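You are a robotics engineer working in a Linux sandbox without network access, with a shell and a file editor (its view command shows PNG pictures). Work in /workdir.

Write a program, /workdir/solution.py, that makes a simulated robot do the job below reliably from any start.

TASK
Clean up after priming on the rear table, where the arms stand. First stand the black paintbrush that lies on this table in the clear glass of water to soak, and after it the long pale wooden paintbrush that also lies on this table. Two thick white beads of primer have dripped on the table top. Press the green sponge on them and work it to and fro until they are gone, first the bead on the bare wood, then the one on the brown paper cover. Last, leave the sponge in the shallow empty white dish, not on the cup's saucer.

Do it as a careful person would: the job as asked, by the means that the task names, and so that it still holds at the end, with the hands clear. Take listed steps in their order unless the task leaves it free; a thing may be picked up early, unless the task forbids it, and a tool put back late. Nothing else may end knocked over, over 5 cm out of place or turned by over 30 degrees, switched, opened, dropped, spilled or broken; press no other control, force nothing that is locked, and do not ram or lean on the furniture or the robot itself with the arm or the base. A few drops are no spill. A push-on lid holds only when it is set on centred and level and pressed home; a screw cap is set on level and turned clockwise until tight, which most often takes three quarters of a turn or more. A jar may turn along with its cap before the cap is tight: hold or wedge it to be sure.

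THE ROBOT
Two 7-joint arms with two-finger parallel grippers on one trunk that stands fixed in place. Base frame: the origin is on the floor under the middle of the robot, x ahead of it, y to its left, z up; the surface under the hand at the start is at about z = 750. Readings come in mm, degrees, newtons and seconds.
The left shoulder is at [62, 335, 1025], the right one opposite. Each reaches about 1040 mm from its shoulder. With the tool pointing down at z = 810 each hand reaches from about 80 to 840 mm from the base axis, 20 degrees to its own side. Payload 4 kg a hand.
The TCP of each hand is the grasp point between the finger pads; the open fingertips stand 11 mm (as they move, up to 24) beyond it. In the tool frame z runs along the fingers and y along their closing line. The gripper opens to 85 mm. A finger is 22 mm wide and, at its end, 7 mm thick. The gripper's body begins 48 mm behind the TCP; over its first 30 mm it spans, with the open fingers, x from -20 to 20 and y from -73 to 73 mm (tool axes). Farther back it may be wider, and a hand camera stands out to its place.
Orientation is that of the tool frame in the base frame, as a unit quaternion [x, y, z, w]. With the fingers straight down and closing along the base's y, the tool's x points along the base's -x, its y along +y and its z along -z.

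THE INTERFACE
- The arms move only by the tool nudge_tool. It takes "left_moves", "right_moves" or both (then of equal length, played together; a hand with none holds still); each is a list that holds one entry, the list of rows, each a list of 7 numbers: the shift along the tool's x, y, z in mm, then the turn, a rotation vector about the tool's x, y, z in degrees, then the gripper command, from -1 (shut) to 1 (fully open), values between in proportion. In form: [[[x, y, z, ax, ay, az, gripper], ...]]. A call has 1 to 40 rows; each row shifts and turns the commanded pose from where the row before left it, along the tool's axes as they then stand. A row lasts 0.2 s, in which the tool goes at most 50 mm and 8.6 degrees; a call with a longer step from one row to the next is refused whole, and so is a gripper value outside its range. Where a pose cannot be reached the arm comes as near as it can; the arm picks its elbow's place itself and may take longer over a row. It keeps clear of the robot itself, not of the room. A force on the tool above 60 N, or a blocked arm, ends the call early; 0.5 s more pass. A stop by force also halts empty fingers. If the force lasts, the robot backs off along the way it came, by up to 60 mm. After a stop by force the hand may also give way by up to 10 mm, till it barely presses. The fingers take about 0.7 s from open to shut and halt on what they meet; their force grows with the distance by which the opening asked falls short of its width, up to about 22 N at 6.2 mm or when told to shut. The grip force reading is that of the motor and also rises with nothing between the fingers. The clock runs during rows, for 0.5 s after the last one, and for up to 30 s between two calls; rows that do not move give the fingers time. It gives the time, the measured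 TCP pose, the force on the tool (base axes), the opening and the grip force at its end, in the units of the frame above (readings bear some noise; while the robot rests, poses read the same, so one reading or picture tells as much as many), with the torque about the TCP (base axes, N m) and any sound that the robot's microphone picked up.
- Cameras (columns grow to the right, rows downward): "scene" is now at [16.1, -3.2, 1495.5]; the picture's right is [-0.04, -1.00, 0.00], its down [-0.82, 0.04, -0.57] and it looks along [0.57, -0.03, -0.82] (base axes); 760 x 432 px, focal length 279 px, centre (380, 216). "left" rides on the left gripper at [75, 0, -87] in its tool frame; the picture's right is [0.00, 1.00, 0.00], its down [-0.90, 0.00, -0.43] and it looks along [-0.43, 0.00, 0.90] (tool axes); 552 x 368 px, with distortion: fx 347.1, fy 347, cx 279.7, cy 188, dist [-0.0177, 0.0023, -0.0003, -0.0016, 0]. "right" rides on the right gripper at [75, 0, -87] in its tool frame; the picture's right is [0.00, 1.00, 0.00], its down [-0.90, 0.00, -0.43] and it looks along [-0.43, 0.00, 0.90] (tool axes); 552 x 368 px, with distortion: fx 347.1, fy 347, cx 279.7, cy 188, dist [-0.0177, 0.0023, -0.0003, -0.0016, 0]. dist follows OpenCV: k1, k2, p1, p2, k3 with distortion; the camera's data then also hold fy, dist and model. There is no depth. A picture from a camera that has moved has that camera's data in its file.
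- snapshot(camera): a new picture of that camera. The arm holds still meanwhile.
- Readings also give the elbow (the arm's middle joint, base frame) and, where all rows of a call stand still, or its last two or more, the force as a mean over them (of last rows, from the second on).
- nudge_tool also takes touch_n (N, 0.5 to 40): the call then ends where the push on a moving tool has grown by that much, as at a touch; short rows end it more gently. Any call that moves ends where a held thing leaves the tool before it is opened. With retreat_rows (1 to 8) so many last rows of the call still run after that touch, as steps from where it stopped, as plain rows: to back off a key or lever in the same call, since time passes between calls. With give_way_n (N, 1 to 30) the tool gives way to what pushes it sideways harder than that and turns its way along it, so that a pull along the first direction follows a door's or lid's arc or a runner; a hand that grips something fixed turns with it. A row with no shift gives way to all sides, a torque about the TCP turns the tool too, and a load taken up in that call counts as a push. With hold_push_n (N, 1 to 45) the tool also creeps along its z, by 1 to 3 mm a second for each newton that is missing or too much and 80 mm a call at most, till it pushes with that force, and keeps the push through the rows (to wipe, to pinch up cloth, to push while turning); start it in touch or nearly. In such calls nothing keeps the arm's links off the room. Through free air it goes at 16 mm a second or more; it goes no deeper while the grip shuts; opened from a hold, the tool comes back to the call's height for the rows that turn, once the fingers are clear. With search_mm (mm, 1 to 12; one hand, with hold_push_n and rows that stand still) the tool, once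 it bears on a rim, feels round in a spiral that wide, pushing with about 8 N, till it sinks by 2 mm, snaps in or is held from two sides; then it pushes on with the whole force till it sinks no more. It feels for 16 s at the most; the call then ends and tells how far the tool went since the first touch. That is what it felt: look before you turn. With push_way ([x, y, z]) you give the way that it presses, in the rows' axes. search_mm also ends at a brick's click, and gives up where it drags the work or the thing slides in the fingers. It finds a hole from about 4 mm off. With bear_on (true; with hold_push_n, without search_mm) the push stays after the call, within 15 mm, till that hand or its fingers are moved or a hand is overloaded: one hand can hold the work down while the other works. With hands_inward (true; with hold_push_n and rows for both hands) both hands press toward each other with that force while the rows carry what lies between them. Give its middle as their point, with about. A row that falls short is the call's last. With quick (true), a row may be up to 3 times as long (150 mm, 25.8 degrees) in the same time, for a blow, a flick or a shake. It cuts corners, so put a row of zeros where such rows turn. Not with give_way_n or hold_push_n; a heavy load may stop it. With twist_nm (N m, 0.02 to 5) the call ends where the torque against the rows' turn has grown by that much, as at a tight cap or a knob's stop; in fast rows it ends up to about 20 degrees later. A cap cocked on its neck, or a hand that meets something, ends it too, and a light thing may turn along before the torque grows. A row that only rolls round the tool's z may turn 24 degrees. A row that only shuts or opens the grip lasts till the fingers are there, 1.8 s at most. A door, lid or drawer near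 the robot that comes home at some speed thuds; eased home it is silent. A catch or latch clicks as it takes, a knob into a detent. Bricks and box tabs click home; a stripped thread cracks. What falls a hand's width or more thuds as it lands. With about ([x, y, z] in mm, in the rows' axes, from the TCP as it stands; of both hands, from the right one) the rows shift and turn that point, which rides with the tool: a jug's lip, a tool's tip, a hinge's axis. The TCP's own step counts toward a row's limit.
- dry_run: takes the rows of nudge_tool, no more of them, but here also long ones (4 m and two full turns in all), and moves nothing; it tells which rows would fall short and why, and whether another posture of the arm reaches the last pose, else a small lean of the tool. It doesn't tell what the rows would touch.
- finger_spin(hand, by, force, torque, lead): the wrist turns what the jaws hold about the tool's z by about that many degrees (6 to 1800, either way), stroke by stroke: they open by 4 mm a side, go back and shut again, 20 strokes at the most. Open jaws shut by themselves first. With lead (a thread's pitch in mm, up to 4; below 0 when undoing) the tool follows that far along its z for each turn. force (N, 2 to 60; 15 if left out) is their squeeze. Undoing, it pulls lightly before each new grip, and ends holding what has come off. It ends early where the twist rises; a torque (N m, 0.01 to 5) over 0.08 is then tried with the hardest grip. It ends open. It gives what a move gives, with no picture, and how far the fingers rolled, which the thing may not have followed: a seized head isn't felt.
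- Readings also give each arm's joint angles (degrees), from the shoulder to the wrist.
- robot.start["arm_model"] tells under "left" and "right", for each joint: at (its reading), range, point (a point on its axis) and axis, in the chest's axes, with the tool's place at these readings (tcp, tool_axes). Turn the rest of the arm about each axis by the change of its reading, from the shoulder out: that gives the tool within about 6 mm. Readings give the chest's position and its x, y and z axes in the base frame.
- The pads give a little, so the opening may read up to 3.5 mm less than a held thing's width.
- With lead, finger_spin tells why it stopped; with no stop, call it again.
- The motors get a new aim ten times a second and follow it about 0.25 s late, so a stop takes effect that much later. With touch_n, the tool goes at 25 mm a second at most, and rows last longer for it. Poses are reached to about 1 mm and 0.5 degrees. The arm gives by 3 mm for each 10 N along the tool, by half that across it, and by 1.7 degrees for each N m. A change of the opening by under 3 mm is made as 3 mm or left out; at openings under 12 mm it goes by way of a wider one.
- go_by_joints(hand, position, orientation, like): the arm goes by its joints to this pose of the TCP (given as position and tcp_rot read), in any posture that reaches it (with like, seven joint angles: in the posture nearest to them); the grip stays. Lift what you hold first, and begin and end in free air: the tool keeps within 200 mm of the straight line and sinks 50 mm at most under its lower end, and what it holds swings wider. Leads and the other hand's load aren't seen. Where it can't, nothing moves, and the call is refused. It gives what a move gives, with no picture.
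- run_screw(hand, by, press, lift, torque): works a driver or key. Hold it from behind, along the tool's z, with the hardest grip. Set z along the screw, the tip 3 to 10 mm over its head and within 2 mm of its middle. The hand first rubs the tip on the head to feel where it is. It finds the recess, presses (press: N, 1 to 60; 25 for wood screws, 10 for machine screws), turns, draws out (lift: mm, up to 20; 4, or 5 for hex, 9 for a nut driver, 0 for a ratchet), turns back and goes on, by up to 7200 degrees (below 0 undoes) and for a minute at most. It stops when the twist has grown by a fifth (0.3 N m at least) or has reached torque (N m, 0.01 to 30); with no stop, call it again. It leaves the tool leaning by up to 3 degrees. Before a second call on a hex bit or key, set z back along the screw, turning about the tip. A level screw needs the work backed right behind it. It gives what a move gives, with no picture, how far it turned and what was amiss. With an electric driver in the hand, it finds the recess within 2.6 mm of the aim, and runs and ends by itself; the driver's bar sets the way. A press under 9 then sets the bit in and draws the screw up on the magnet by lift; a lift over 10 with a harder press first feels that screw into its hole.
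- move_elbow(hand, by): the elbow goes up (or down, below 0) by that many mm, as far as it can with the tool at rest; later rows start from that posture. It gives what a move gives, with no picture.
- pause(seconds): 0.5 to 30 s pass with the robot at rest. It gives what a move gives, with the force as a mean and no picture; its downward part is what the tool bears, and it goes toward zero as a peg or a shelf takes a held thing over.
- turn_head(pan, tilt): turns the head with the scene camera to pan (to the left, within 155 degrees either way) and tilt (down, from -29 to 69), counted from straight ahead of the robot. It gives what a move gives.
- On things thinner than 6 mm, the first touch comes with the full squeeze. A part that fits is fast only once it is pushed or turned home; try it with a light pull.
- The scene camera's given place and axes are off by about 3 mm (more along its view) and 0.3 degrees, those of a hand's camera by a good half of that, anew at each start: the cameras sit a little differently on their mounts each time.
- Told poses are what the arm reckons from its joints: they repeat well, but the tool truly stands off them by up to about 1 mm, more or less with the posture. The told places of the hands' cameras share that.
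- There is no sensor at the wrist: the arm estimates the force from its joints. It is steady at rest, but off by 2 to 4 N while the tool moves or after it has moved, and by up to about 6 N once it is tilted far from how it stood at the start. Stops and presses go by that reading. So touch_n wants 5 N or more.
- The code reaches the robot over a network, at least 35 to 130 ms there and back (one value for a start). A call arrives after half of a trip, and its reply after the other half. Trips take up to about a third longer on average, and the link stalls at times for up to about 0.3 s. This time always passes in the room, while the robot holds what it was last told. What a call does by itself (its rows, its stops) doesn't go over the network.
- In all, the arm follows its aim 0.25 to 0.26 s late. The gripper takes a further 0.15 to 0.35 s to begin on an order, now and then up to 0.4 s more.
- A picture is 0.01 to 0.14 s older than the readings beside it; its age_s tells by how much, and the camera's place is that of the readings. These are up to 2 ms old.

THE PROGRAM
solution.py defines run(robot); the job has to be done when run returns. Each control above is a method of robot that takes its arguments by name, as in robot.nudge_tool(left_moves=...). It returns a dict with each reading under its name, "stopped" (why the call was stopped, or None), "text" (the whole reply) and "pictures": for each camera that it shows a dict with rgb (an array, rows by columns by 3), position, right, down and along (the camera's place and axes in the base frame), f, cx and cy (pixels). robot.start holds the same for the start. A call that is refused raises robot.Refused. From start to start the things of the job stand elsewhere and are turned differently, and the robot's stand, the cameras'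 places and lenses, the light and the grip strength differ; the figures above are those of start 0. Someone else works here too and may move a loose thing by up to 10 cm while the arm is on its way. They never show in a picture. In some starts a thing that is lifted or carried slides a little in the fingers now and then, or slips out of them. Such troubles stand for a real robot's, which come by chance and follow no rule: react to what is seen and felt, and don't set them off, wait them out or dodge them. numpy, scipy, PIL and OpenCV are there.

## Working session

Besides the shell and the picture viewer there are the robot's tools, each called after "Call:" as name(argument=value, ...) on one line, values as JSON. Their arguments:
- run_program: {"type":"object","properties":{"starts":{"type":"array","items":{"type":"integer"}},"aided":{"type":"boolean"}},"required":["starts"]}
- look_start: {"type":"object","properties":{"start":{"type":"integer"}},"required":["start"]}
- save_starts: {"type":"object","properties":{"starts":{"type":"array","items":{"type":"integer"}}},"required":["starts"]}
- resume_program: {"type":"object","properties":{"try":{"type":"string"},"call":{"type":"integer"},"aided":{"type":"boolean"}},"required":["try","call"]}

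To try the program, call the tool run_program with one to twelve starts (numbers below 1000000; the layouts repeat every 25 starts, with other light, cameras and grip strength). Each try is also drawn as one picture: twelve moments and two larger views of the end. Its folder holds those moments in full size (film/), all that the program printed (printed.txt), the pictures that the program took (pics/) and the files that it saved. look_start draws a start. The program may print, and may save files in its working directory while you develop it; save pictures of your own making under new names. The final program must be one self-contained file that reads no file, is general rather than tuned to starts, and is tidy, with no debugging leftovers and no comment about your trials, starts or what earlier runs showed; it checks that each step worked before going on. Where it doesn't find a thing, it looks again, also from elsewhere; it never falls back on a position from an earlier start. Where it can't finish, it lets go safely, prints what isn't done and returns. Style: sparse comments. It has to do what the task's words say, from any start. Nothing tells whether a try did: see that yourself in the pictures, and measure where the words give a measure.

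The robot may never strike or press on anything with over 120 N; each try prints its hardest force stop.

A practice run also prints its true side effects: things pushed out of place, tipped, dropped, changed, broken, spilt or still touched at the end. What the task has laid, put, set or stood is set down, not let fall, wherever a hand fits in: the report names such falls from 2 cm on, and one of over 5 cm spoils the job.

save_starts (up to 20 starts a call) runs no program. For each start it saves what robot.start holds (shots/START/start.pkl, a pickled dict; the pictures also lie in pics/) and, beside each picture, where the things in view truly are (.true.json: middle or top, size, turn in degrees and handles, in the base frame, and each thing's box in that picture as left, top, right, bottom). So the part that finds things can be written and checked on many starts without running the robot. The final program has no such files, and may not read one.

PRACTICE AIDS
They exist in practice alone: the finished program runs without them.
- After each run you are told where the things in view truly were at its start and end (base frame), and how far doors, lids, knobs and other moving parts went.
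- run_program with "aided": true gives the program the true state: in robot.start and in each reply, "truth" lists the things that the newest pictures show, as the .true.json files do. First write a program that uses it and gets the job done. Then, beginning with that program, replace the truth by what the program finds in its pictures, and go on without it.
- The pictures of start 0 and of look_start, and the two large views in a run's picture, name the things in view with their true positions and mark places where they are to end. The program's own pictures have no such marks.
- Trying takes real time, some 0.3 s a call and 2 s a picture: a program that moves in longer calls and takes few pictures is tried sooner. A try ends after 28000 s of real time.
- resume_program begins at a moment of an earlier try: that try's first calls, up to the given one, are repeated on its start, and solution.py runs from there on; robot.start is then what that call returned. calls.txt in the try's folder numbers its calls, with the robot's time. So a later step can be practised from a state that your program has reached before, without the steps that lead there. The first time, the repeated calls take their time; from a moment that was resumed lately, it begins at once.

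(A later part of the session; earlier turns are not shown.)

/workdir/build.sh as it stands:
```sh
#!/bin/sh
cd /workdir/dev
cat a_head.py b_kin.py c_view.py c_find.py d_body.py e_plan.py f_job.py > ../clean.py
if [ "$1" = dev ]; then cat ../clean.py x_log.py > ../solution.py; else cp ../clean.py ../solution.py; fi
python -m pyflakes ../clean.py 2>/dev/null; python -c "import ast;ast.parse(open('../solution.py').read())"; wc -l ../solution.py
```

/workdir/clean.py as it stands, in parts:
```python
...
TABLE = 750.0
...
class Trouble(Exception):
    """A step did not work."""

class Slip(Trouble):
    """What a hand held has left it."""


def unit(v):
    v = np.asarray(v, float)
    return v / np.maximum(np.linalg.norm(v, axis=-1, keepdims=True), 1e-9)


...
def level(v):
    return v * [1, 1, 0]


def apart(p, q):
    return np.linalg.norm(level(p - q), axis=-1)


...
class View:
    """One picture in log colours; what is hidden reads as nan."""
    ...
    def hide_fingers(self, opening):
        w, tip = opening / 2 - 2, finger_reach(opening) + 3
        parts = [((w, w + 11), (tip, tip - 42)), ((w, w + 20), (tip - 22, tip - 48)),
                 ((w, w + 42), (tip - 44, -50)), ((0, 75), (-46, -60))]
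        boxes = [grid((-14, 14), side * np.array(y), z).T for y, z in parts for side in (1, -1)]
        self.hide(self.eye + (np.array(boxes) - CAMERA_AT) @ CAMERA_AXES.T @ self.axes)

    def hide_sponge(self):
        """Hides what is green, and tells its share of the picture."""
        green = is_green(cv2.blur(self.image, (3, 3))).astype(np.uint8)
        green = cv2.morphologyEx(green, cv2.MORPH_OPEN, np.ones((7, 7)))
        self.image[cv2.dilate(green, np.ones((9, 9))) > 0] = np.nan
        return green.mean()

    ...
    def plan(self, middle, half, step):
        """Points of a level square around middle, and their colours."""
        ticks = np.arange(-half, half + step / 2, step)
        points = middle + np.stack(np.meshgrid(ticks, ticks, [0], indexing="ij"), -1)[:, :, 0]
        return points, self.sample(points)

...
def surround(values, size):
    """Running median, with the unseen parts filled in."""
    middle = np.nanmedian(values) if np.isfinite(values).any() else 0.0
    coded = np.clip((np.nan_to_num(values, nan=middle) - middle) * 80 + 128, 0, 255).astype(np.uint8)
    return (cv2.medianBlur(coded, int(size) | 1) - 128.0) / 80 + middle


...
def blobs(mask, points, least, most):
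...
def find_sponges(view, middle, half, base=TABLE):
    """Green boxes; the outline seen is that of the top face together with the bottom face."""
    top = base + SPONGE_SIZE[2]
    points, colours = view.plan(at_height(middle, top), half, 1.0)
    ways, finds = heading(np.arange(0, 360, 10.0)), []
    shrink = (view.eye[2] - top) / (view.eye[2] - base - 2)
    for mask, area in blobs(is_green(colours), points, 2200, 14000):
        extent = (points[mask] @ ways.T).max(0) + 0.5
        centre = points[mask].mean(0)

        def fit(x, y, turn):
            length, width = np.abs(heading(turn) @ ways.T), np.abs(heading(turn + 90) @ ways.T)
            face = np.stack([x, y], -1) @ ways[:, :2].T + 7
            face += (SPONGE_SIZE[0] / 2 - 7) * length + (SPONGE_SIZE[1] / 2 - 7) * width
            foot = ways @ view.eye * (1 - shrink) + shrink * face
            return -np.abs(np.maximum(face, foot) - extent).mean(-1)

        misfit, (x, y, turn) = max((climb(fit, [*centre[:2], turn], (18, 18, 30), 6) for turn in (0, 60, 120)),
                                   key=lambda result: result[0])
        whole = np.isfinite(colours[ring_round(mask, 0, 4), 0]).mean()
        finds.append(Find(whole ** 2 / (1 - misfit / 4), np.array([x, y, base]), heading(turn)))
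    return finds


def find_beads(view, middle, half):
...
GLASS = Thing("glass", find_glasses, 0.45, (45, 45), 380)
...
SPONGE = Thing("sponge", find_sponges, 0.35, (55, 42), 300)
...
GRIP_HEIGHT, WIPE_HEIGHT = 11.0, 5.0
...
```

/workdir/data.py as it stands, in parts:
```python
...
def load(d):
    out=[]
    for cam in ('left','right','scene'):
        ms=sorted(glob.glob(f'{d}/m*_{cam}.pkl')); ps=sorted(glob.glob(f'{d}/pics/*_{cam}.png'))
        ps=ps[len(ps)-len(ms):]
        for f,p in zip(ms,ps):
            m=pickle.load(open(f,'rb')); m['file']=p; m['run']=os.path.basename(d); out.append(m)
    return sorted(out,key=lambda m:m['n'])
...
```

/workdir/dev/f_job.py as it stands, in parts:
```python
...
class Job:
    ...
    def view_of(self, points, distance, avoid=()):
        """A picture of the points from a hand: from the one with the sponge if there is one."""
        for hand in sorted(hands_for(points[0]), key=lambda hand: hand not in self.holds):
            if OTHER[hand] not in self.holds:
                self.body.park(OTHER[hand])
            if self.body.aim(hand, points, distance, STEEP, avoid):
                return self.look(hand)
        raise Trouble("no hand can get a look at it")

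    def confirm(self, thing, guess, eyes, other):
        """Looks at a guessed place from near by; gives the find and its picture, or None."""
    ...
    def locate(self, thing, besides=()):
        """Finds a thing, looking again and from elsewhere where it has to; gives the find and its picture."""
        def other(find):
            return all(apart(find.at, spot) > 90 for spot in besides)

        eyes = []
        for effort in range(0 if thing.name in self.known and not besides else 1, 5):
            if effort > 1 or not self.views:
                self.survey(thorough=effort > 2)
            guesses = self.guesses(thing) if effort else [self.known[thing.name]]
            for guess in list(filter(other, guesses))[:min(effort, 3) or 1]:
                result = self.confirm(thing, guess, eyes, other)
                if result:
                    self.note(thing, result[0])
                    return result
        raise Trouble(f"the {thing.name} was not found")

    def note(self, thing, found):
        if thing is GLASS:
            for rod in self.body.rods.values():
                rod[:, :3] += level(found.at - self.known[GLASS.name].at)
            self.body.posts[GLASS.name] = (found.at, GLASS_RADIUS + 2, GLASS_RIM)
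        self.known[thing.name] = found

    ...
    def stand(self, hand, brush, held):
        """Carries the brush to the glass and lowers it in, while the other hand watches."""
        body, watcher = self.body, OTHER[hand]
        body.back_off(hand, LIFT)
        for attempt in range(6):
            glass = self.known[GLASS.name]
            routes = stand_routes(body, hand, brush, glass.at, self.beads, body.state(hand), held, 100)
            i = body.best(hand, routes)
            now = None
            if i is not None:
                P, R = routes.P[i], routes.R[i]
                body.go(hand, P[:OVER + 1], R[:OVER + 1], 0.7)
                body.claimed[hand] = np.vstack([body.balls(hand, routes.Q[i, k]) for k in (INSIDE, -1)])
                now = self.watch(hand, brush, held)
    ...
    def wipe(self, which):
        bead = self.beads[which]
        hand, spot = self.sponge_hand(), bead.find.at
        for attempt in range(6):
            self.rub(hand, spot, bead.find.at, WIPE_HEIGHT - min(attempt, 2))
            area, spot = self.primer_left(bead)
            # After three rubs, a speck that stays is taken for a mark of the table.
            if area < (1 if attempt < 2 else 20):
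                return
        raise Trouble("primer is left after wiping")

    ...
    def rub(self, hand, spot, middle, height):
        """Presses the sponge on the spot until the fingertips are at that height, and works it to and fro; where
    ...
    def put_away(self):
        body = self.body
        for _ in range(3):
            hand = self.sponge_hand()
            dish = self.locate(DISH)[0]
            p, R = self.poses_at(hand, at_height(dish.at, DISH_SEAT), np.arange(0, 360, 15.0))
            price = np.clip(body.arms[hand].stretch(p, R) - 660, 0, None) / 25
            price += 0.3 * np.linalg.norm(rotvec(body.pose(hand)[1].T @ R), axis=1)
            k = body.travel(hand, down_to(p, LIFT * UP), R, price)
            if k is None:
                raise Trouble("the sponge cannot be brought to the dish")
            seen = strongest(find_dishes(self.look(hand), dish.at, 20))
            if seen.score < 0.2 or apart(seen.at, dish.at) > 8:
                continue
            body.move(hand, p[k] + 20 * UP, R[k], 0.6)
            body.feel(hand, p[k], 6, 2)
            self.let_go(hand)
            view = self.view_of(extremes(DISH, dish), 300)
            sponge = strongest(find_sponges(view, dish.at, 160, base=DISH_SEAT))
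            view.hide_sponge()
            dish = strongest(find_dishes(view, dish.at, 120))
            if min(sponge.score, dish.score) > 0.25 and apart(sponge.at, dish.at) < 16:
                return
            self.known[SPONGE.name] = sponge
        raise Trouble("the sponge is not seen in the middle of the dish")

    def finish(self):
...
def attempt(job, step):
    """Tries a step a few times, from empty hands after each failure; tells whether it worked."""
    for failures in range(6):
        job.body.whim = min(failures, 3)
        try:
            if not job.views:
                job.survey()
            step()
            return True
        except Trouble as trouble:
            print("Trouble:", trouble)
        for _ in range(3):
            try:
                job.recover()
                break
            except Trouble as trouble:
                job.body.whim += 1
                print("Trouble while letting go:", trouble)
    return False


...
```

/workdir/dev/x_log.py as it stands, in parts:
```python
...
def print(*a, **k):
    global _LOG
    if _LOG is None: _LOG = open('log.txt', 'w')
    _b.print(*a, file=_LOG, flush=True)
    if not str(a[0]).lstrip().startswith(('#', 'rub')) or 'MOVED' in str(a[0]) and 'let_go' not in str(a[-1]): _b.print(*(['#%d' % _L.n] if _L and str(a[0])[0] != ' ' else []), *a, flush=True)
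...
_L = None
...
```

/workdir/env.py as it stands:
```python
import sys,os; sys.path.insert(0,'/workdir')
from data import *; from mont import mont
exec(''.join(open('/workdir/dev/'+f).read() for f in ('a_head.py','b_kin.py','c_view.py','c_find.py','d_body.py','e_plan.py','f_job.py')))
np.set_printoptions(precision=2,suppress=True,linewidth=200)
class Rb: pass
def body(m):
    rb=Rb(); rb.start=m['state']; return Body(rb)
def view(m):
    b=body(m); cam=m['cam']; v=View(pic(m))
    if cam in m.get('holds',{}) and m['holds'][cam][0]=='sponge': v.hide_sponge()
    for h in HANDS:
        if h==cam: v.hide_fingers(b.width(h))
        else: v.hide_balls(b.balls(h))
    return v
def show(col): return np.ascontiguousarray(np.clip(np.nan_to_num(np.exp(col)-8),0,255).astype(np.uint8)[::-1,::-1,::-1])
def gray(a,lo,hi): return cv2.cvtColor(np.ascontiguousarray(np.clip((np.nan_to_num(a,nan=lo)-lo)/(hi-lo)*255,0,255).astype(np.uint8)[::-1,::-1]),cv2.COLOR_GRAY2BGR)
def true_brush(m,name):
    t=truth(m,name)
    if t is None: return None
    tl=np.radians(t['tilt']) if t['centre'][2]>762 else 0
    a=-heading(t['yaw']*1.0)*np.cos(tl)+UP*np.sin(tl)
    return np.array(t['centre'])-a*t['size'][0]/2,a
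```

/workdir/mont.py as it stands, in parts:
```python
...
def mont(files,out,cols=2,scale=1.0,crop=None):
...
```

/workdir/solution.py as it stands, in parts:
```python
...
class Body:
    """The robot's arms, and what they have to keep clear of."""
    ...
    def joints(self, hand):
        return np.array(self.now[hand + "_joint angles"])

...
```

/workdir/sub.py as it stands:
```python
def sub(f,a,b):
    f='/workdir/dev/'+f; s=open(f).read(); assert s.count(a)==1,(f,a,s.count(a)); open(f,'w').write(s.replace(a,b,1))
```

View /workdir/view/a.png

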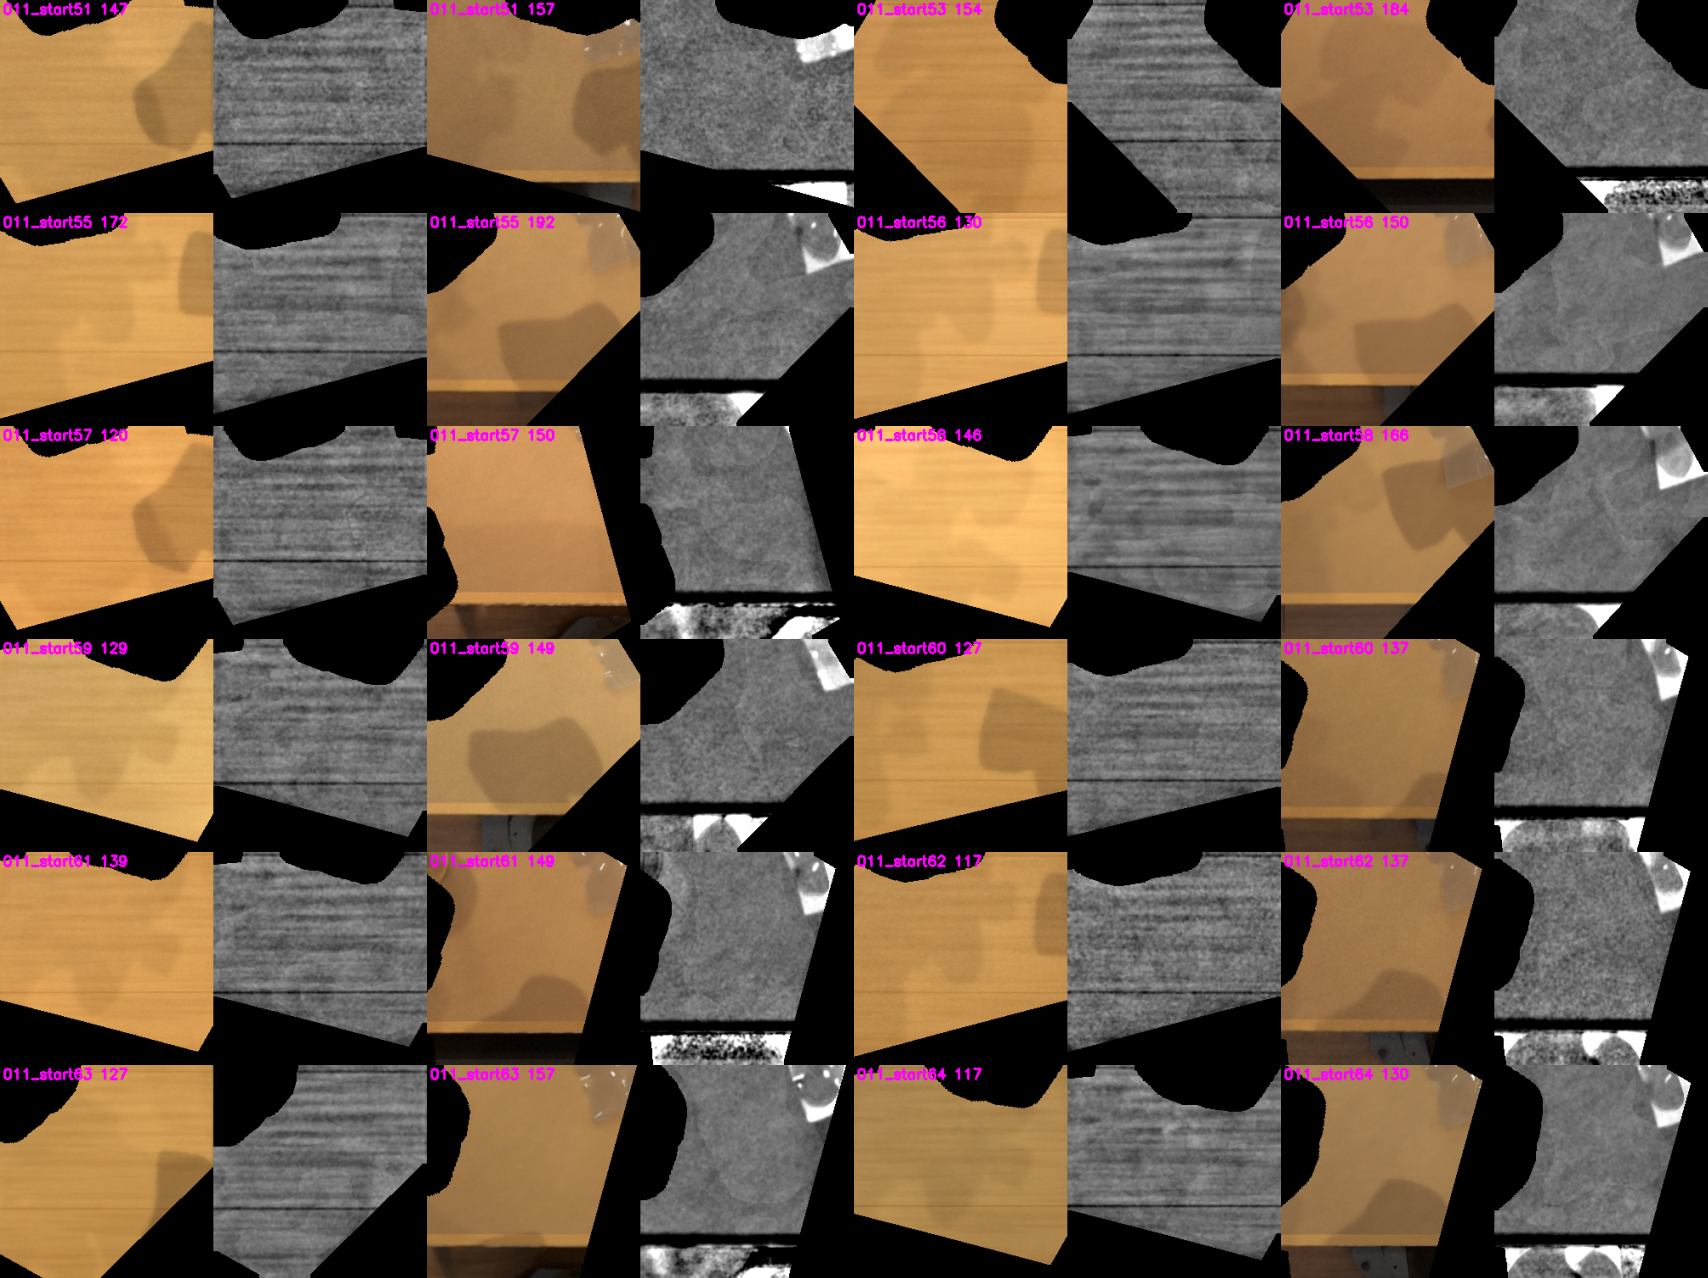

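```bash
cd /workdir && mkdir -p old/dev011 && cp dev/*.py old/dev011/ && python - <<'E'
from sub import sub
sub('a_head.py','''class Slip(Trouble):
    """What a hand held has left it."""
''','''class Slip(Trouble):
    """What a hand held has left it."""


class OutOfSight(Trouble):
    """No hand can bring its camera to a place."""
''')
sub('f_job.py','raise Trouble("no hand can get a look at it")','raise OutOfSight("no hand can get a look at it")')
sub('f_job.py','''                result = self.confirm(thing, guess, eyes, other)
                if result:
                    self.note(thing, result[0])
                    return result
''','''                with suppress(OutOfSight):
                    result = self.confirm(thing, guess, eyes, other)
                    if result:
                        self.note(thing, result[0])
                        return result
''')
sub('f_job.py','rod[:, :3] += level(found.at - self.known[GLASS.name].at)','rod[:, :3] += level(found.at - self.body.posts[GLASS.name][0])')
sub('f_job.py','''                return
            self.known[SPONGE.name] = sponge
''','''                return
''')
sub('f_job.py','''        except Trouble as trouble:
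            print("Trouble:", trouble)
''','''        except Exception as trouble:
            print("Trouble:", trouble)
''')
sub('f_job.py','''            except Trouble as trouble:
                job.body.whim += 1
''','''            except Exception as trouble:
                job.body.whim += 1
''')
E
./build.sh; awk 'length>120' clean.py; ls runs/011_start64 | grep -v '^m' ; ls runs/011_start64/pics | head -8; cat runs/011_start64/pics/$(ls runs/011_start64/pics | grep json | sed -n 5p) | head -c 900; ls runs/011_start64/film; cat lastmarks.py
python - <<'E'
import ast,re
src=open('/workdir/clean.py').read(); t=ast.parse(src)
names=set()
for n in ast.walk(t):
    if isinstance(n,(ast.FunctionDef,ast.ClassDef)): names.add(n.name)
    if isinstance(n,ast.Name) and isinstance(n.ctx,ast.Store): names.add(n.id)
    if isinstance(n,ast.alias): names.add((n.asname or n.name).split('.')[0])
    if isinstance(n,ast.arg): names.add(n.arg)
print([n for n in names if len(re.findall(r'\b'+n+r'\b',src))<2])
for f in ast.walk(t):
    if isinstance(f,ast.FunctionDef):
        st={n.id for n in ast.walk(f) if isinstance(n,ast.Name) and isinstance(n.ctx,ast.Store)}|{a.arg for a in f.args.args}
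        ld={n.id for n in ast.walk(f) if isinstance(n,ast.Name) and isinstance(n.ctx,ast.Load)}
        u=st-ld-{'_','self'}
        if u: print(f.name,u)
E
```

```text
1461 ../solution.py
calls.txt
film
film.png
log.txt
pics
printed.txt
solution.py
000_left.json
000_left.png
000_right.json
000_right.png
000_scene.json
000_scene.png
008_scene.json
008_scene.png
{"position": [338.1, 183.8, 1032.8], "right": [0.8679, -0.4968, -0.0017], "down": [-0.4682, -0.8191, 0.3314], "along": [-0.166, -0.2868, -0.9435], "f": 347.1, "cx": 279.7, "cy": 188.0, "fy": 347.0, "dist": [-0.0177, 0.0023, -0.0003, -0.0016, 0], "model": "radial", "age_s": 0.016}00_0s.png
01_17s.png
02_33s.png
03_52s.png
04_71s.png
05_98s.png
06_128s.png
07_157s.png
08_189s.png
09_213s.png
10_257s.png
11_298s.png
from env import *
import glob,warnings,re; warnings.simplefilter('ignore')
ims=[]
for d in sorted(g for a in sys.argv[1:] for g in glob.glob(a)):
    L=open(d+'/log.txt').read().split('\n')
    beads=[np.array([float(x) for x in l.split('[')[1].split(']')[0].split()]) for l in L if 'yellowness' in l][-2:]
    ns=[];cur=None;new=True
    for l in L:
        if 'feel [rub]' in l: new=True
        if 'white_marks left' in l and new: cur=int(l.split()[0][1:]); new=False
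        if l.startswith('Done: wipe'): ns.append(cur)
    for m in load(d):
        if m['n'] in ns:
            v=view(m); b=max(beads,key=lambda b: unit(b-v.eye)@v.axes[2])
            p,c=v.plan(b,100,0.8); c2=cv2.GaussianBlur(c,(0,0),1); w=c2[...,2]-c2[...,1]
            im=np.hstack([show(c),gray(w-surround(w,61),-0.08,0.12)]); cv2.putText(im,f"{m['run']} {m['n']}",(3,16),0,0.55,(255,0,255),2); ims.append(im)
mont(ims,'view/a.png',4,0.85)
['run']
find_sponges {'area'}
stand {'attempt'}
```

```bash
cd /workdir && python - <<'E'
from sub import sub
sub('c_find.py','for mask, area in blobs(is_green','for mask, _ in blobs(is_green')
sub('f_job.py','''        for attempt in range(6):
            glass = self''','''        for _ in range(6):
            glass = self''')
sub('f_job.py','''        for attempt in range(6):
            self.rub(hand, spot, bead.find.at, WIPE_HEIGHT - min(attempt, 2))''','''        for earlier in range(6):
            self.rub(hand, spot, bead.find.at, WIPE_HEIGHT - min(earlier, 2))''')
sub('f_job.py','if area < (1 if attempt < 2 else 20):','if area < (1 if earlier < 2 else 20):')
E
./build.sh; awk 'length>120' clean.py; grep -n "truth\|open(\|pickle" solution.py; head -c 1500 runs/011_start64/calls.txt; ls runs/011_start64/pics | grep png | tr '\n' ' '
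```

```text
1461 ../solution.py
1 0.1 s dry_run
2 7.7 s nudge_tool
3 7.9 s dry_run
4 15.4 s nudge_tool
5 16.6 s turn_head
6 16.7 s snapshot
7 17.9 s dry_run
8 22.5 s nudge_tool
9 22.6 s snapshot
10 22.9 s dry_run
11 27.5 s nudge_tool
12 27.7 s dry_run
13 31.8 s nudge_tool
14 31.9 s snapshot
15 33.1 s dry_run
16 37.1 s nudge_tool
17 37.4 s dry_run
18 40.9 s nudge_tool
19 41.0 s snapshot
20 41.9 s dry_run
21 44.3 s nudge_tool
22 44.5 s snapshot
23 46.4 s dry_run
24 49.2 s nudge_tool
25 49.3 s snapshot
26 51.9 s nudge_tool
27 53.5 s nudge_tool
28 56.6 s nudge_tool
29 58.2 s nudge_tool
30 58.4 s dry_run
31 64.3 s nudge_tool
32 64.4 s snapshot
33 64.7 s dry_run
34 70.6 s nudge_tool
35 73.0 s nudge_tool
36 73.5 s dry_run
37 78.7 s nudge_tool
38 79.1 s dry_run
39 83.3 s nudge_tool
40 83.4 s snapshot
41 90.1 s nudge_tool
42 90.2 s snapshot
43 91.9 s nudge_tool
44 93.7 s nudge_tool
45 93.8 s dry_run
46 98.0 s nudge_tool
47 98.1 s dry_run
48 102.2 s nudge_tool
49 102.4 s dry_run
50 105.2 s nudge_tool
51 105.3 s snapshot
52 105.7 s dry_run
53 108.5 s nudge_tool
54 108.6 s snapshot
55 109.7 s dry_run
56 113.0 s nudge_tool
57 113.3 s dry_run
58 117.2 s nudge_tool
59 117.3 s snapshot
60 120.7 s dry_run
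61 124.4 s nudge_tool
62 124.5 s snapshot
63 126.3 s nudge_tool
64 128.1 s nudge_tool
65 131.2 s nudge_tool
66 133.0 s nudge_tool
67 133.2 s dry_run
68 138.6 s nudge_tool
69 138.7 s snapshot
70 138.8 s dry_run
71 144.2 s nudge_tool
72 146.4 s nudge_tool
73 147.2 s dry_run
74 153.0 s nudge_tool
75 153.4 s dry_run
76 157.0 s000_left.png 000_right.png 000_scene.png 008_scene.png 012_left.png 018_right.png 025_left.png 028_left.png 032_left.png 042_right.png 052_right.png 055_right.png 066_left.png 069_left.png 075_right.png 079_right.png 088_left.png 098_left.png 100_left.png 111_left.png 114_left.png 119_scene.png 122_right.png 125_right.png 129_right.png 132_right.png 144_right.png 147_right.png 159_right.png 162_right.png 166_right.png 169_right.png 176_right.png 182_left.png 185_left.png 
```

Call:
run_program(starts=[15,16,17,18,19,20,21,22,23,24])

```text
start 15: the program ran to its end; ended at 356 s after 168 calls; force stops 0; side effects: none; picture: runs/012_start15/film.png
truly, at the start (base frame, mm): flat paintbrush middle [836.0, 16.0, 755.0], turned 21.0 degrees; brush water glass middle [558.0, 353.0, 796.0], turned -12.0 degrees; bristle paintbrush middle [594.0, -194.0, 756.0], turned 87.0 degrees; sponge middle [489.0, -64.0, 766.0]; drip dish middle [332.0, -477.0, 758.0], turned -94.0 degrees; plastic wrapping film middle [508.0, 130.0, 754.0], its own corners [[670.0, 76.0, 758.0], [592.0, 279.0, 754.0], [354.0, 174.0, 762.0], [425.0, 21.0, 782.0]], 90% lying open
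truly, at the end (base frame, mm): flat paintbrush middle [557.0, 318.0, 849.0], turned 87.0 degrees; brush water glass middle [558.0, 353.0, 796.0], turned -12.0 degrees; bristle paintbrush middle [569.0, 402.0, 875.0], turned -112.0 degrees; sponge middle [328.0, -480.0, 778.0]; drip dish middle [331.0, -477.0, 758.0], turned -94.0 degrees
truly, parts that move: easel prop leg turns from 0 (shut) to 43 (open) degrees: 42.7 at the start, 42.7 to 42.7 on the way, 42.7 at the end; glasses case lid turns from 0 (shut) to 95 (open) degrees: -0 at the start, -0 to -0 on the way, -0 at the end
Done: find the two beads
Done: stand the black brush in the glass
Done: stand the pale brush in the glass
Done: wipe the bead off the wood
Done: wipe the bead off the paper
Done: leave the sponge in the dish
Done: check the brushes and clear the hands

start 16: the program ran to its end; ended at 322 s after 163 calls; force stops 0; side effects: none; picture: runs/012_start16/film.png
truly, at the start (base frame, mm): flat paintbrush middle [551.0, -112.0, 755.0], turned 177.0 degrees; brush water glass middle [435.0, 258.0, 796.0], turned -25.0 degrees; bristle paintbrush middle [464.0, -301.0, 756.0], turned 87.0 degrees; sponge middle [383.0, -146.0, 766.0]; drip dish middle [313.0, -286.0, 758.0], turned 120.0 degrees; plastic wrapping film middle [458.0, 30.0, 754.0], its own corners [[620.0, -24.0, 758.0], [542.0, 180.0, 754.0], [304.0, 74.0, 762.0], [375.0, -79.0, 782.0]], 90% lying open; kitchen roll middle [819.0, -361.0, 862.0], turned 90.0 degrees; coffee cup middle [598.0, -583.0, 783.0], turned -55.0 degrees; saucer middle [591.0, -573.0, 760.0], turned 90.0 degrees
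truly, at the end (base frame, mm): flat paintbrush middle [427.0, 292.0, 849.0], turned -74.0 degrees; brush water glass middle [435.0, 258.0, 796.0], turned -25.0 degrees; bristle paintbrush middle [476.0, 227.0, 876.0], turned 152.0 degrees; sponge middle [317.0, -287.0, 779.0]; drip dish middle [313.0, -286.0, 758.0], turned 120.0 degrees
truly, parts that move: glasses case lid turns from 0 (shut) to 95 (open) degrees: -0 at the start, -0 to -0 on the way, -0 at the end; easel prop leg turns from 0 (shut) to 43 (open) degrees: 42.7 at the start, 42.7 to 42.7 on the way, 42.7 at the end
Done: find the two beads
Done: stand the black brush in the glass
Done: stand the pale brush in the glass
Done: wipe the bead off the wood
Done: wipe the bead off the paper
Done: leave the sponge in the dish
Done: check the brushes and clear the hands

start 17: the program ran to its end; ended at 401 s after 203 calls; force stops 0; side effects: none; picture: runs/012_start17/film.png
truly, at the start (base frame, mm): flat paintbrush middle [748.0, 360.0, 755.0], turned 30.0 degrees; brush water glass middle [571.0, 351.0, 796.0], turned 159.0 degrees; bristle paintbrush middle [562.0, -231.0, 756.0], turned 90.0 degrees; sponge middle [491.0, -101.0, 766.0]; drip dish middle [467.0, -546.0, 758.0], turned 92.0 degrees; glass pebble middle [348.0, -19.0, 753.0], turned -150.0 degrees; plastic wrapping film middle [558.0, 80.0, 754.0], its own corners [[720.0, 26.0, 758.0], [642.0, 230.0, 754.0], [404.0, 124.0, 762.0], [475.0, -29.0, 782.0]], 90% lying open
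truly, at the end (base frame, mm): flat paintbrush middle [579.0, 317.0, 849.0], turned 100.0 degrees; brush water glass middle [571.0, 351.0, 796.0], turned 159.0 degrees; bristle paintbrush middle [546.0, 396.0, 875.0], turned -71.0 degrees; sponge middle [468.0, -546.0, 779.0]; drip dish middle [467.0, -546.0, 758.0], turned 92.0 degrees
truly, parts that move: glasses case lid turns from 0 (shut) to 95 (open) degrees: -0 at the start, -0 to -0 on the way, -0 at the end
Done: find the two beads
Done: stand the black brush in the glass
Done: stand the pale brush in the glass
Done: wipe the bead off the wood
Done: wipe the bead off the paper
Trouble: the sponge cannot be brought to the dish
Done: leave the sponge in the dish
Done: check the brushes and clear the hands

start 18: the program ran to its end; ended at 515 s after 259 calls; force stops 0; side effects: none; picture: runs/012_start18/film.png
truly, at the start (base frame, mm): flat paintbrush middle [816.0, -53.0, 755.0], turned 68.0 degrees; brush water glass middle [681.0, 281.0, 796.0], turned 30.0 degrees; bristle paintbrush middle [531.0, -425.0, 756.0], turned 2.0 degrees; sponge middle [474.0, -340.0, 766.0]; drip dish middle [389.0, -551.0, 758.0], turned -20.0 degrees; glass pebble middle [326.0, -165.0, 753.0], turned -110.0 degrees; plastic wrapping film middle [558.0, -20.0, 754.0], its own corners [[720.0, -74.0, 758.0], [642.0, 130.0, 754.0], [404.0, 24.0, 762.0], [475.0, -129.0, 782.0]], 90% lying open
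truly, at the end (base frame, mm): flat paintbrush middle [678.0, 246.0, 850.0], turned 91.0 degrees; brush water glass middle [681.0, 281.0, 796.0], turned 30.0 degrees; bristle paintbrush middle [692.0, 333.0, 879.0], turned -95.0 degrees; sponge middle [391.0, -552.0, 779.0]; drip dish middle [389.0, -551.0, 758.0], turned -20.0 degrees
truly, parts that move: easel prop leg turns from 0 (shut) to 43 (open) degrees: 42.7 at the start, 42.7 to 42.7 on the way, 42.7 at the end; glasses case lid turns from 0 (shut) to 95 (open) degrees: -0 at the start, -0 to -0 on the way, -0 at the end
Done: find the two beads
Done: stand the black brush in the glass
Done: stand the pale brush in the glass
Done: wipe the bead off the wood
Trouble: the sponge cannot be brought to the bead
Done: wipe the bead off the paper
Done: leave the sponge in the dish
Done: check the brushes and clear the hands

start 19: the program ran to its end; ended at 319 s after 164 calls; force stops 0; side effects: none; picture: runs/012_start19/film.png
truly, at the start (base frame, mm): flat paintbrush middle [815.0, -148.0, 755.0], turned -98.0 degrees; brush water glass middle [512.0, 283.0, 796.0], turned 174.0 degrees; bristle paintbrush middle [567.0, -445.0, 756.0], turned 90.0 degrees; sponge middle [487.0, -200.0, 766.0]; drip dish middle [461.0, -464.0, 758.0], turned -112.0 degrees; plastic wrapping film middle [558.0, -20.0, 754.0], its own corners [[720.0, -74.0, 758.0], [642.0, 130.0, 754.0], [404.0, 24.0, 762.0], [475.0, -129.0, 782.0]], 90% lying open
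truly, at the end (base frame, mm): flat paintbrush middle [490.0, 311.0, 850.0], turned -60.0 degrees; brush water glass middle [512.0, 283.0, 796.0], turned 174.0 degrees; bristle paintbrush middle [555.0, 256.0, 874.0], turned 141.0 degrees; sponge middle [462.0, -466.0, 779.0]; drip dish middle [461.0, -464.0, 758.0], turned -112.0 degrees
truly, parts that move: easel prop leg turns from 0 (shut) to 43 (open) degrees: 42.7 at the start, 42.7 to 42.7 on the way, 42.7 at the end; glasses case lid turns from 0 (shut) to 95 (open) degrees: -0 at the start, -0 to -0 on the way, -0 at the end
Done: find the two beads
Done: stand the black brush in the glass
Done: stand the pale brush in the glass
Done: wipe the bead off the wood
Done: wipe the bead off the paper
Done: leave the sponge in the dish
Done: check the brushes and clear the hands

start 20: the program ran to its end; ended at 368 s after 199 calls; force stops 0; side effects: none; picture: runs/012_start20/film.png
truly, at the start (base frame, mm): flat paintbrush middle [802.0, -121.0, 755.0], turned -160.0 degrees; brush water glass middle [612.0, 298.0, 796.0], turned 106.0 degrees; bristle paintbrush middle [577.0, -299.0, 756.0], turned -91.0 degrees; sponge middle [445.0, -363.0, 766.0]; drip dish middle [378.0, -574.0, 758.0], turned 29.0 degrees; plastic wrapping film middle [508.0, 30.0, 754.0], its own corners [[670.0, -24.0, 758.0], [592.0, 179.0, 754.0], [354.0, 74.0, 762.0], [425.0, -79.0, 782.0]], 90% lying open
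truly, at the end (base frame, mm): flat paintbrush middle [606.0, 333.0, 851.0], turned -91.0 degrees; brush water glass middle [612.0, 298.0, 796.0], turned 106.0 degrees; bristle paintbrush middle [644.0, 255.0, 877.0], turned 122.0 degrees; sponge middle [377.0, -574.0, 779.0]; drip dish middle [378.0, -574.0, 758.0], turned 28.0 degrees
truly, parts that move: easel prop leg turns from 0 (shut) to 43 (open) degrees: 42.7 at the start, 42.7 to 42.7 on the way, 42.7 at the end; glasses case lid turns from 0 (shut) to 95 (open) degrees: -0 at the start, -0 to -0 on the way, -0 at the end
Done: find the two beads
Done: stand the black brush in the glass
Done: stand the pale brush in the glass
Done: wipe the bead off the wood
Trouble: the sponge cannot be brought to the bead
Done: wipe the bead off the paper
Done: leave the sponge in the dish
Done: check the brushes and clear the hands

start 21: the program ran to its end; ended at 331 s after 165 calls; force stops 0; side effects: none; picture: runs/012_start21/film.png
truly, at the start (base frame, mm): flat paintbrush middle [722.0, 11.0, 755.0], turned -131.0 degrees; brush water glass middle [408.0, 246.0, 796.0], turned 76.0 degrees; bristle paintbrush middle [485.0, -512.0, 756.0], turned 94.0 degrees; sponge middle [280.0, -303.0, 766.0]; drip dish middle [339.0, -478.0, 758.0], turned -144.0 degrees; plastic wrapping film middle [458.0, 30.0, 754.0], its own corners [[620.0, -24.0, 758.0], [542.0, 180.0, 754.0], [304.0, 74.0, 762.0], [375.0, -79.0, 782.0]], 90% lying open; coffee cup middle [598.0, -583.0, 783.0], turned -55.0 degrees
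truly, at the end (base frame, mm): flat paintbrush middle [426.0, 277.0, 851.0], turned -108.0 degrees; brush water glass middle [408.0, 246.0, 796.0], turned 76.0 degrees; bristle paintbrush middle [448.0, 216.0, 874.0], turned 150.0 degrees; sponge middle [336.0, -480.0, 779.0]; drip dish middle [338.0, -479.0, 758.0], turned -144.0 degrees
truly, parts that move: easel prop leg turns from 0 (shut) to 43 (open) degrees: 42.7 at the start, 42.7 to 42.7 on the way, 42.7 at the end; glasses case lid turns from 0 (shut) to 95 (open) degrees: -0 at the start, -0 to -0 on the way, -0 at the end
Done: find the two beads
Done: stand the black brush in the glass
Done: stand the pale brush in the glass
Done: wipe the bead off the wood
Done: wipe the bead off the paper
Done: leave the sponge in the dish
Done: check the brushes and clear the hands

start 22: the program ran to its end; ended at 361 s after 177 calls; force stops 0; side effects: none; picture: runs/012_start22/film.png
truly, at the start (base frame, mm): flat paintbrush middle [751.0, 224.0, 755.0], turned -174.0 degrees; brush water glass middle [611.0, 321.0, 796.0], turned 103.0 degrees; bristle paintbrush middle [673.0, -378.0, 756.0], turned -171.0 degrees; sponge middle [346.0, -355.0, 766.0]; drip dish middle [500.0, -586.0, 758.0], turned 30.0 degrees; glass pebble middle [318.0, -90.0, 753.0], turned -30.0 degrees; glass pebble middle [326.0, -115.0, 753.0], turned -110.0 degrees; plastic wrapping film middle [558.0, 30.0, 754.0], its own corners [[720.0, -24.0, 758.0], [642.0, 179.0, 754.0], [404.0, 74.0, 762.0], [475.0, -79.0, 782.0]], 90% lying open
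truly, at the end (base frame, mm): flat paintbrush middle [604.0, 356.0, 850.0], turned -87.0 degrees; brush water glass middle [611.0, 321.0, 796.0], turned 103.0 degrees; bristle paintbrush middle [617.0, 372.0, 876.0], turned -88.0 degrees; sponge middle [503.0, -585.0, 779.0]; drip dish middle [500.0, -586.0, 758.0], turned 30.0 degrees
truly, parts that move: glasses case lid turns from 0 (shut) to 95 (open) degrees: -0 at the start, -0 to -0 on the way, -0 at the end; easel prop leg turns from 0 (shut) to 43 (open) degrees: 42.7 at the start, 42.7 to 42.7 on the way, 42.7 at the end
Done: find the two beads
Done: stand the black brush in the glass
Done: stand the pale brush in the glass
Done: wipe the bead off the wood
Done: wipe the bead off the paper
Done: leave the sponge in the dish
Done: check the brushes and clear the hands

start 23: the program ran to its end; ended at 389 s after 196 calls; force stops 0; side effects: none; picture: runs/012_start23/film.png
truly, at the start (base frame, mm): flat paintbrush middle [698.0, 224.0, 755.0], turned -17.0 degrees; brush water glass middle [384.0, 212.0, 796.0], turned -82.0 degrees; bristle paintbrush middle [538.0, -149.0, 756.0], turned 2.0 degrees; sponge middle [284.0, -295.0, 766.0]; drip dish middle [311.0, -505.0, 758.0], turned -14.0 degrees; plastic wrapping film middle [458.0, -20.0, 754.0], its own corners [[620.0, -74.0, 758.0], [542.0, 130.0, 754.0], [304.0, 24.0, 762.0], [375.0, -129.0, 782.0]], 90% lying open; kitchen roll middle [819.0, -411.0, 862.0], turned 90.0 degrees
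truly, at the end (base frame, mm): flat paintbrush middle [373.0, 245.0, 850.0], turned -74.0 degrees; brush water glass middle [384.0, 212.0, 796.0], turned -82.0 degrees; bristle paintbrush middle [379.0, 263.0, 877.0], turned -71.0 degrees; sponge middle [313.0, -506.0, 779.0]; drip dish middle [311.0, -505.0, 758.0], turned -14.0 degrees
truly, parts that move: easel prop leg turns from 0 (shut) to 43 (open) degrees: 42.7 at the start, 42.7 to 42.7 on the way, 42.7 at the end; glasses case lid turns from 0 (shut) to 95 (open) degrees: -0 at the start, -0 to -0 on the way, -0 at the end
Done: find the two beads
Done: stand the black brush in the glass
Done: stand the pale brush in the glass
Done: wipe the bead off the wood
Done: wipe the bead off the paper
Done: leave the sponge in the dish
Done: check the brushes and clear the hands

start 24: the program ran to its end; ended at 369 s after 183 calls; force stops 0; side effects: none; picture: runs/012_start24/film.png
truly, at the start (base frame, mm): flat paintbrush middle [772.0, -114.0, 755.0], turned -61.0 degrees; brush water glass middle [430.0, 213.0, 796.0], turned 106.0 degrees; bristle paintbrush middle [403.0, -292.0, 756.0], turned 75.0 degrees; sponge middle [525.0, -434.0, 766.0]; drip dish middle [271.0, -564.0, 758.0], turned -119.0 degrees; plastic wrapping film middle [458.0, -20.0, 754.0], its own corners [[620.0, -74.0, 758.0], [542.0, 129.0, 754.0], [304.0, 24.0, 762.0], [375.0, -129.0, 782.0]], 90% lying open; coffee cup middle [598.0, -633.0, 783.0], turned -55.0 degrees; pencil sketch middle [770.0, 89.0, 750.0], its own corners [[889.0, 56.0, 750.0], [747.0, 211.0, 750.0], [651.0, 123.0, 750.0], [793.0, -32.0, 750.0]], 100% lying open; saucer middle [591.0, -623.0, 760.0], turned 90.0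 degrees
truly, at the end (base frame, mm): flat paintbrush middle [408.0, 240.0, 850.0], turned -56.0 degrees; brush water glass middle [430.0, 213.0, 796.0], turned 106.0 degrees; bristle paintbrush middle [464.0, 176.0, 875.0], turned 125.0 degrees; sponge middle [275.0, -565.0, 779.0]; drip dish middle [271.0, -564.0, 758.0], turned -119.0 degrees
truly, parts that move: easel prop leg turns from 0 (shut) to 43 (open) degrees: 42.7 at the start, 42.7 to 42.7 on the way, 42.7 at the end; glasses case lid turns from 0 (shut) to 95 (open) degrees: -0 at the start, -0 to -0 on the way, -0 at the end
Done: find the two beads
Done: stand the black brush in the glass
Done: stand the pale brush in the glass
Done: wipe the bead off the wood
Done: wipe the bead off the paper
Done: leave the sponge in the dish
Done: check the brushes and clear the hands
```

```bash
cd /workdir && cat > verify.py <<'E'
# wiped places of unaided runs: before (first near picture) and after (last clear picture)
from env import *
import glob,warnings,json; warnings.simplefilter('ignore')
def views(d):
    for f in sorted(glob.glob(d+'/pics/*.png')):
        p=json.load(open(f[:-4]+'.json')); p['rgb']=cv2.imread(f)[...,::-1].copy()
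        yield os.path.basename(f)[:-4],p
ims=[]
for d in sorted(g for a in sys.argv[1:] for g in glob.glob(a)):
    V=[(n,p) for n,p in views(d) if not n.startswith('000')]
    hand=[(n,p) for n,p in V if 'scene' not in n]
    beads=[]
    for n,p in hand[:6]:
        v=View(p); t=(TABLE-v.eye[2])/v.axes[2][2]
        for f in find_beads(v,v.eye+t*v.axes[2],150):
            if f.score>0.7 and all(apart(f.at,b[0])>90 for b in beads) and len(beads)<2: beads.append((f.at,v))
    for b,v0 in beads:
        best=None
        for n,p in hand:
            v=View(p); share=v.hide_sponge()
            if share<0.08: continue
            v.hide_fingers(39)
            pts,c=v.plan(b,45,2)
            if np.isfinite(c[...,0]).mean()>0.93 and np.linalg.norm(v.eye-b)<520 and unit(b-v.eye)@v.axes[2]>0.78 and (best is None or np.linalg.norm(v.eye-b)<440 or True): best=(n,v)
        row=[show(v0.plan(b,80,0.8)[1])]
        if best:
            p,c=best[1].plan(b,80,0.8); c2=cv2.GaussianBlur(c,(0,0),1); w=c2[...,2]-c2[...,1]
            row+=[show(c),gray(w-surround(w,61),-0.08,0.12)]
        else: row+=[row[0]*0]*2
        im=np.hstack(row); cv2.putText(im,f"{os.path.basename(d)} {best and best[0]} {b[:2].round()}",(3,16),0,0.55,(255,0,255),2); ims.append(im)
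mont(ims,'view/a.png',4 if len(ims)>12 else 2,0.72)
E
python verify.py 'runs/012*'
```

```text
(no output)
```

View /workdir/view/a.png

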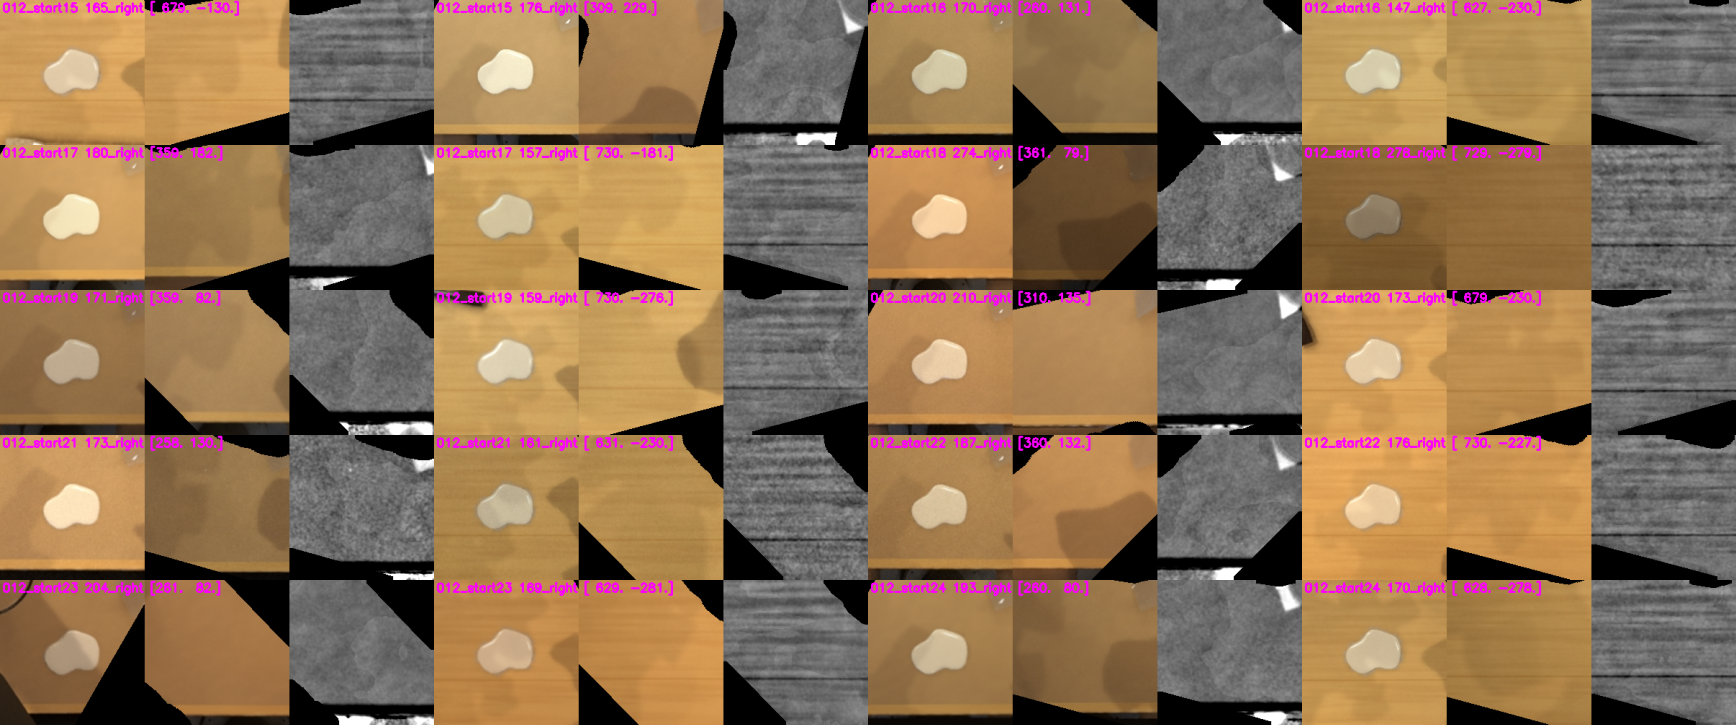

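View /workdir/runs/012_start18/film.png

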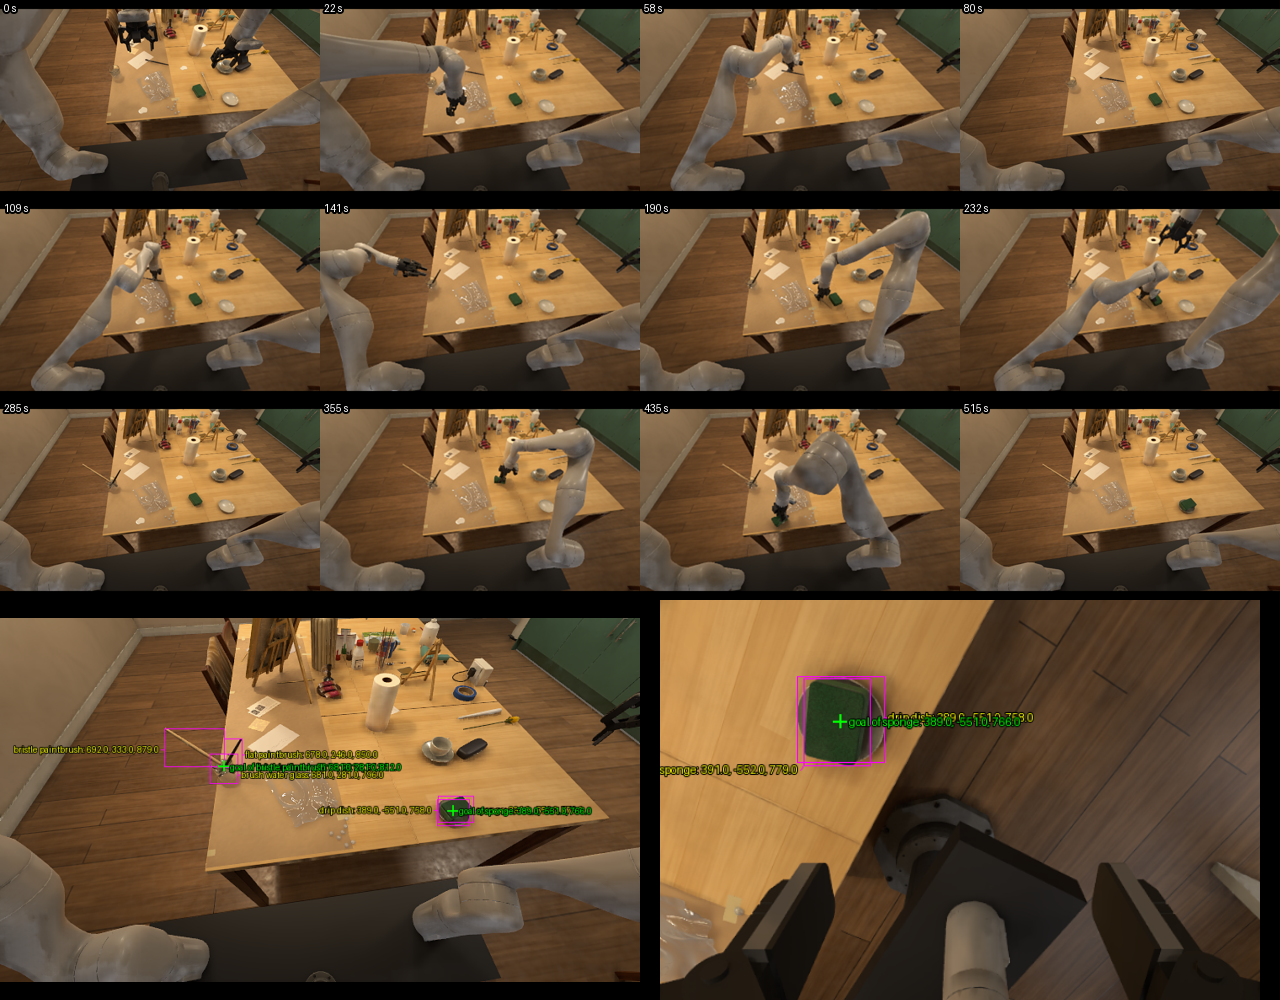

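```bash
cd /workdir && cp solution.py old/clean_v1.py && cat >> dev/x_log.py <<'E'
_travel = Body.travel
def _logged_travel(self, hand, stops, R, price, opening=None):
    n0 = _L.n
    keep = dict(now={k: v for k, v in self.now.items() if k not in ('pictures', 'truth')}, arm_model=_L.start['arm_model'], opening=dict(self.opening), load=dict(self.load), claimed=dict(self.claimed), posts=dict(self.posts), rods=dict(self.rods), whim=self.whim, args=(hand, stops, R, price, opening), who=_in.stack()[1].function)
    k = _travel(self, hand, stops, R, price, opening)
    if k is None:
        print(f'#{_L.n} NO ROUTE', hand, keep['who'], 'dry runs', _L.n - n0, 'goals', np.isfinite(price).sum(), 'q', self.joints(hand))
        _pk.dump(keep, open(f'route{_L.n:03d}.pk', 'wb'))
    return k
Body.travel = _logged_travel
E
./build.sh dev
```

```text
1571 ../solution.py
```

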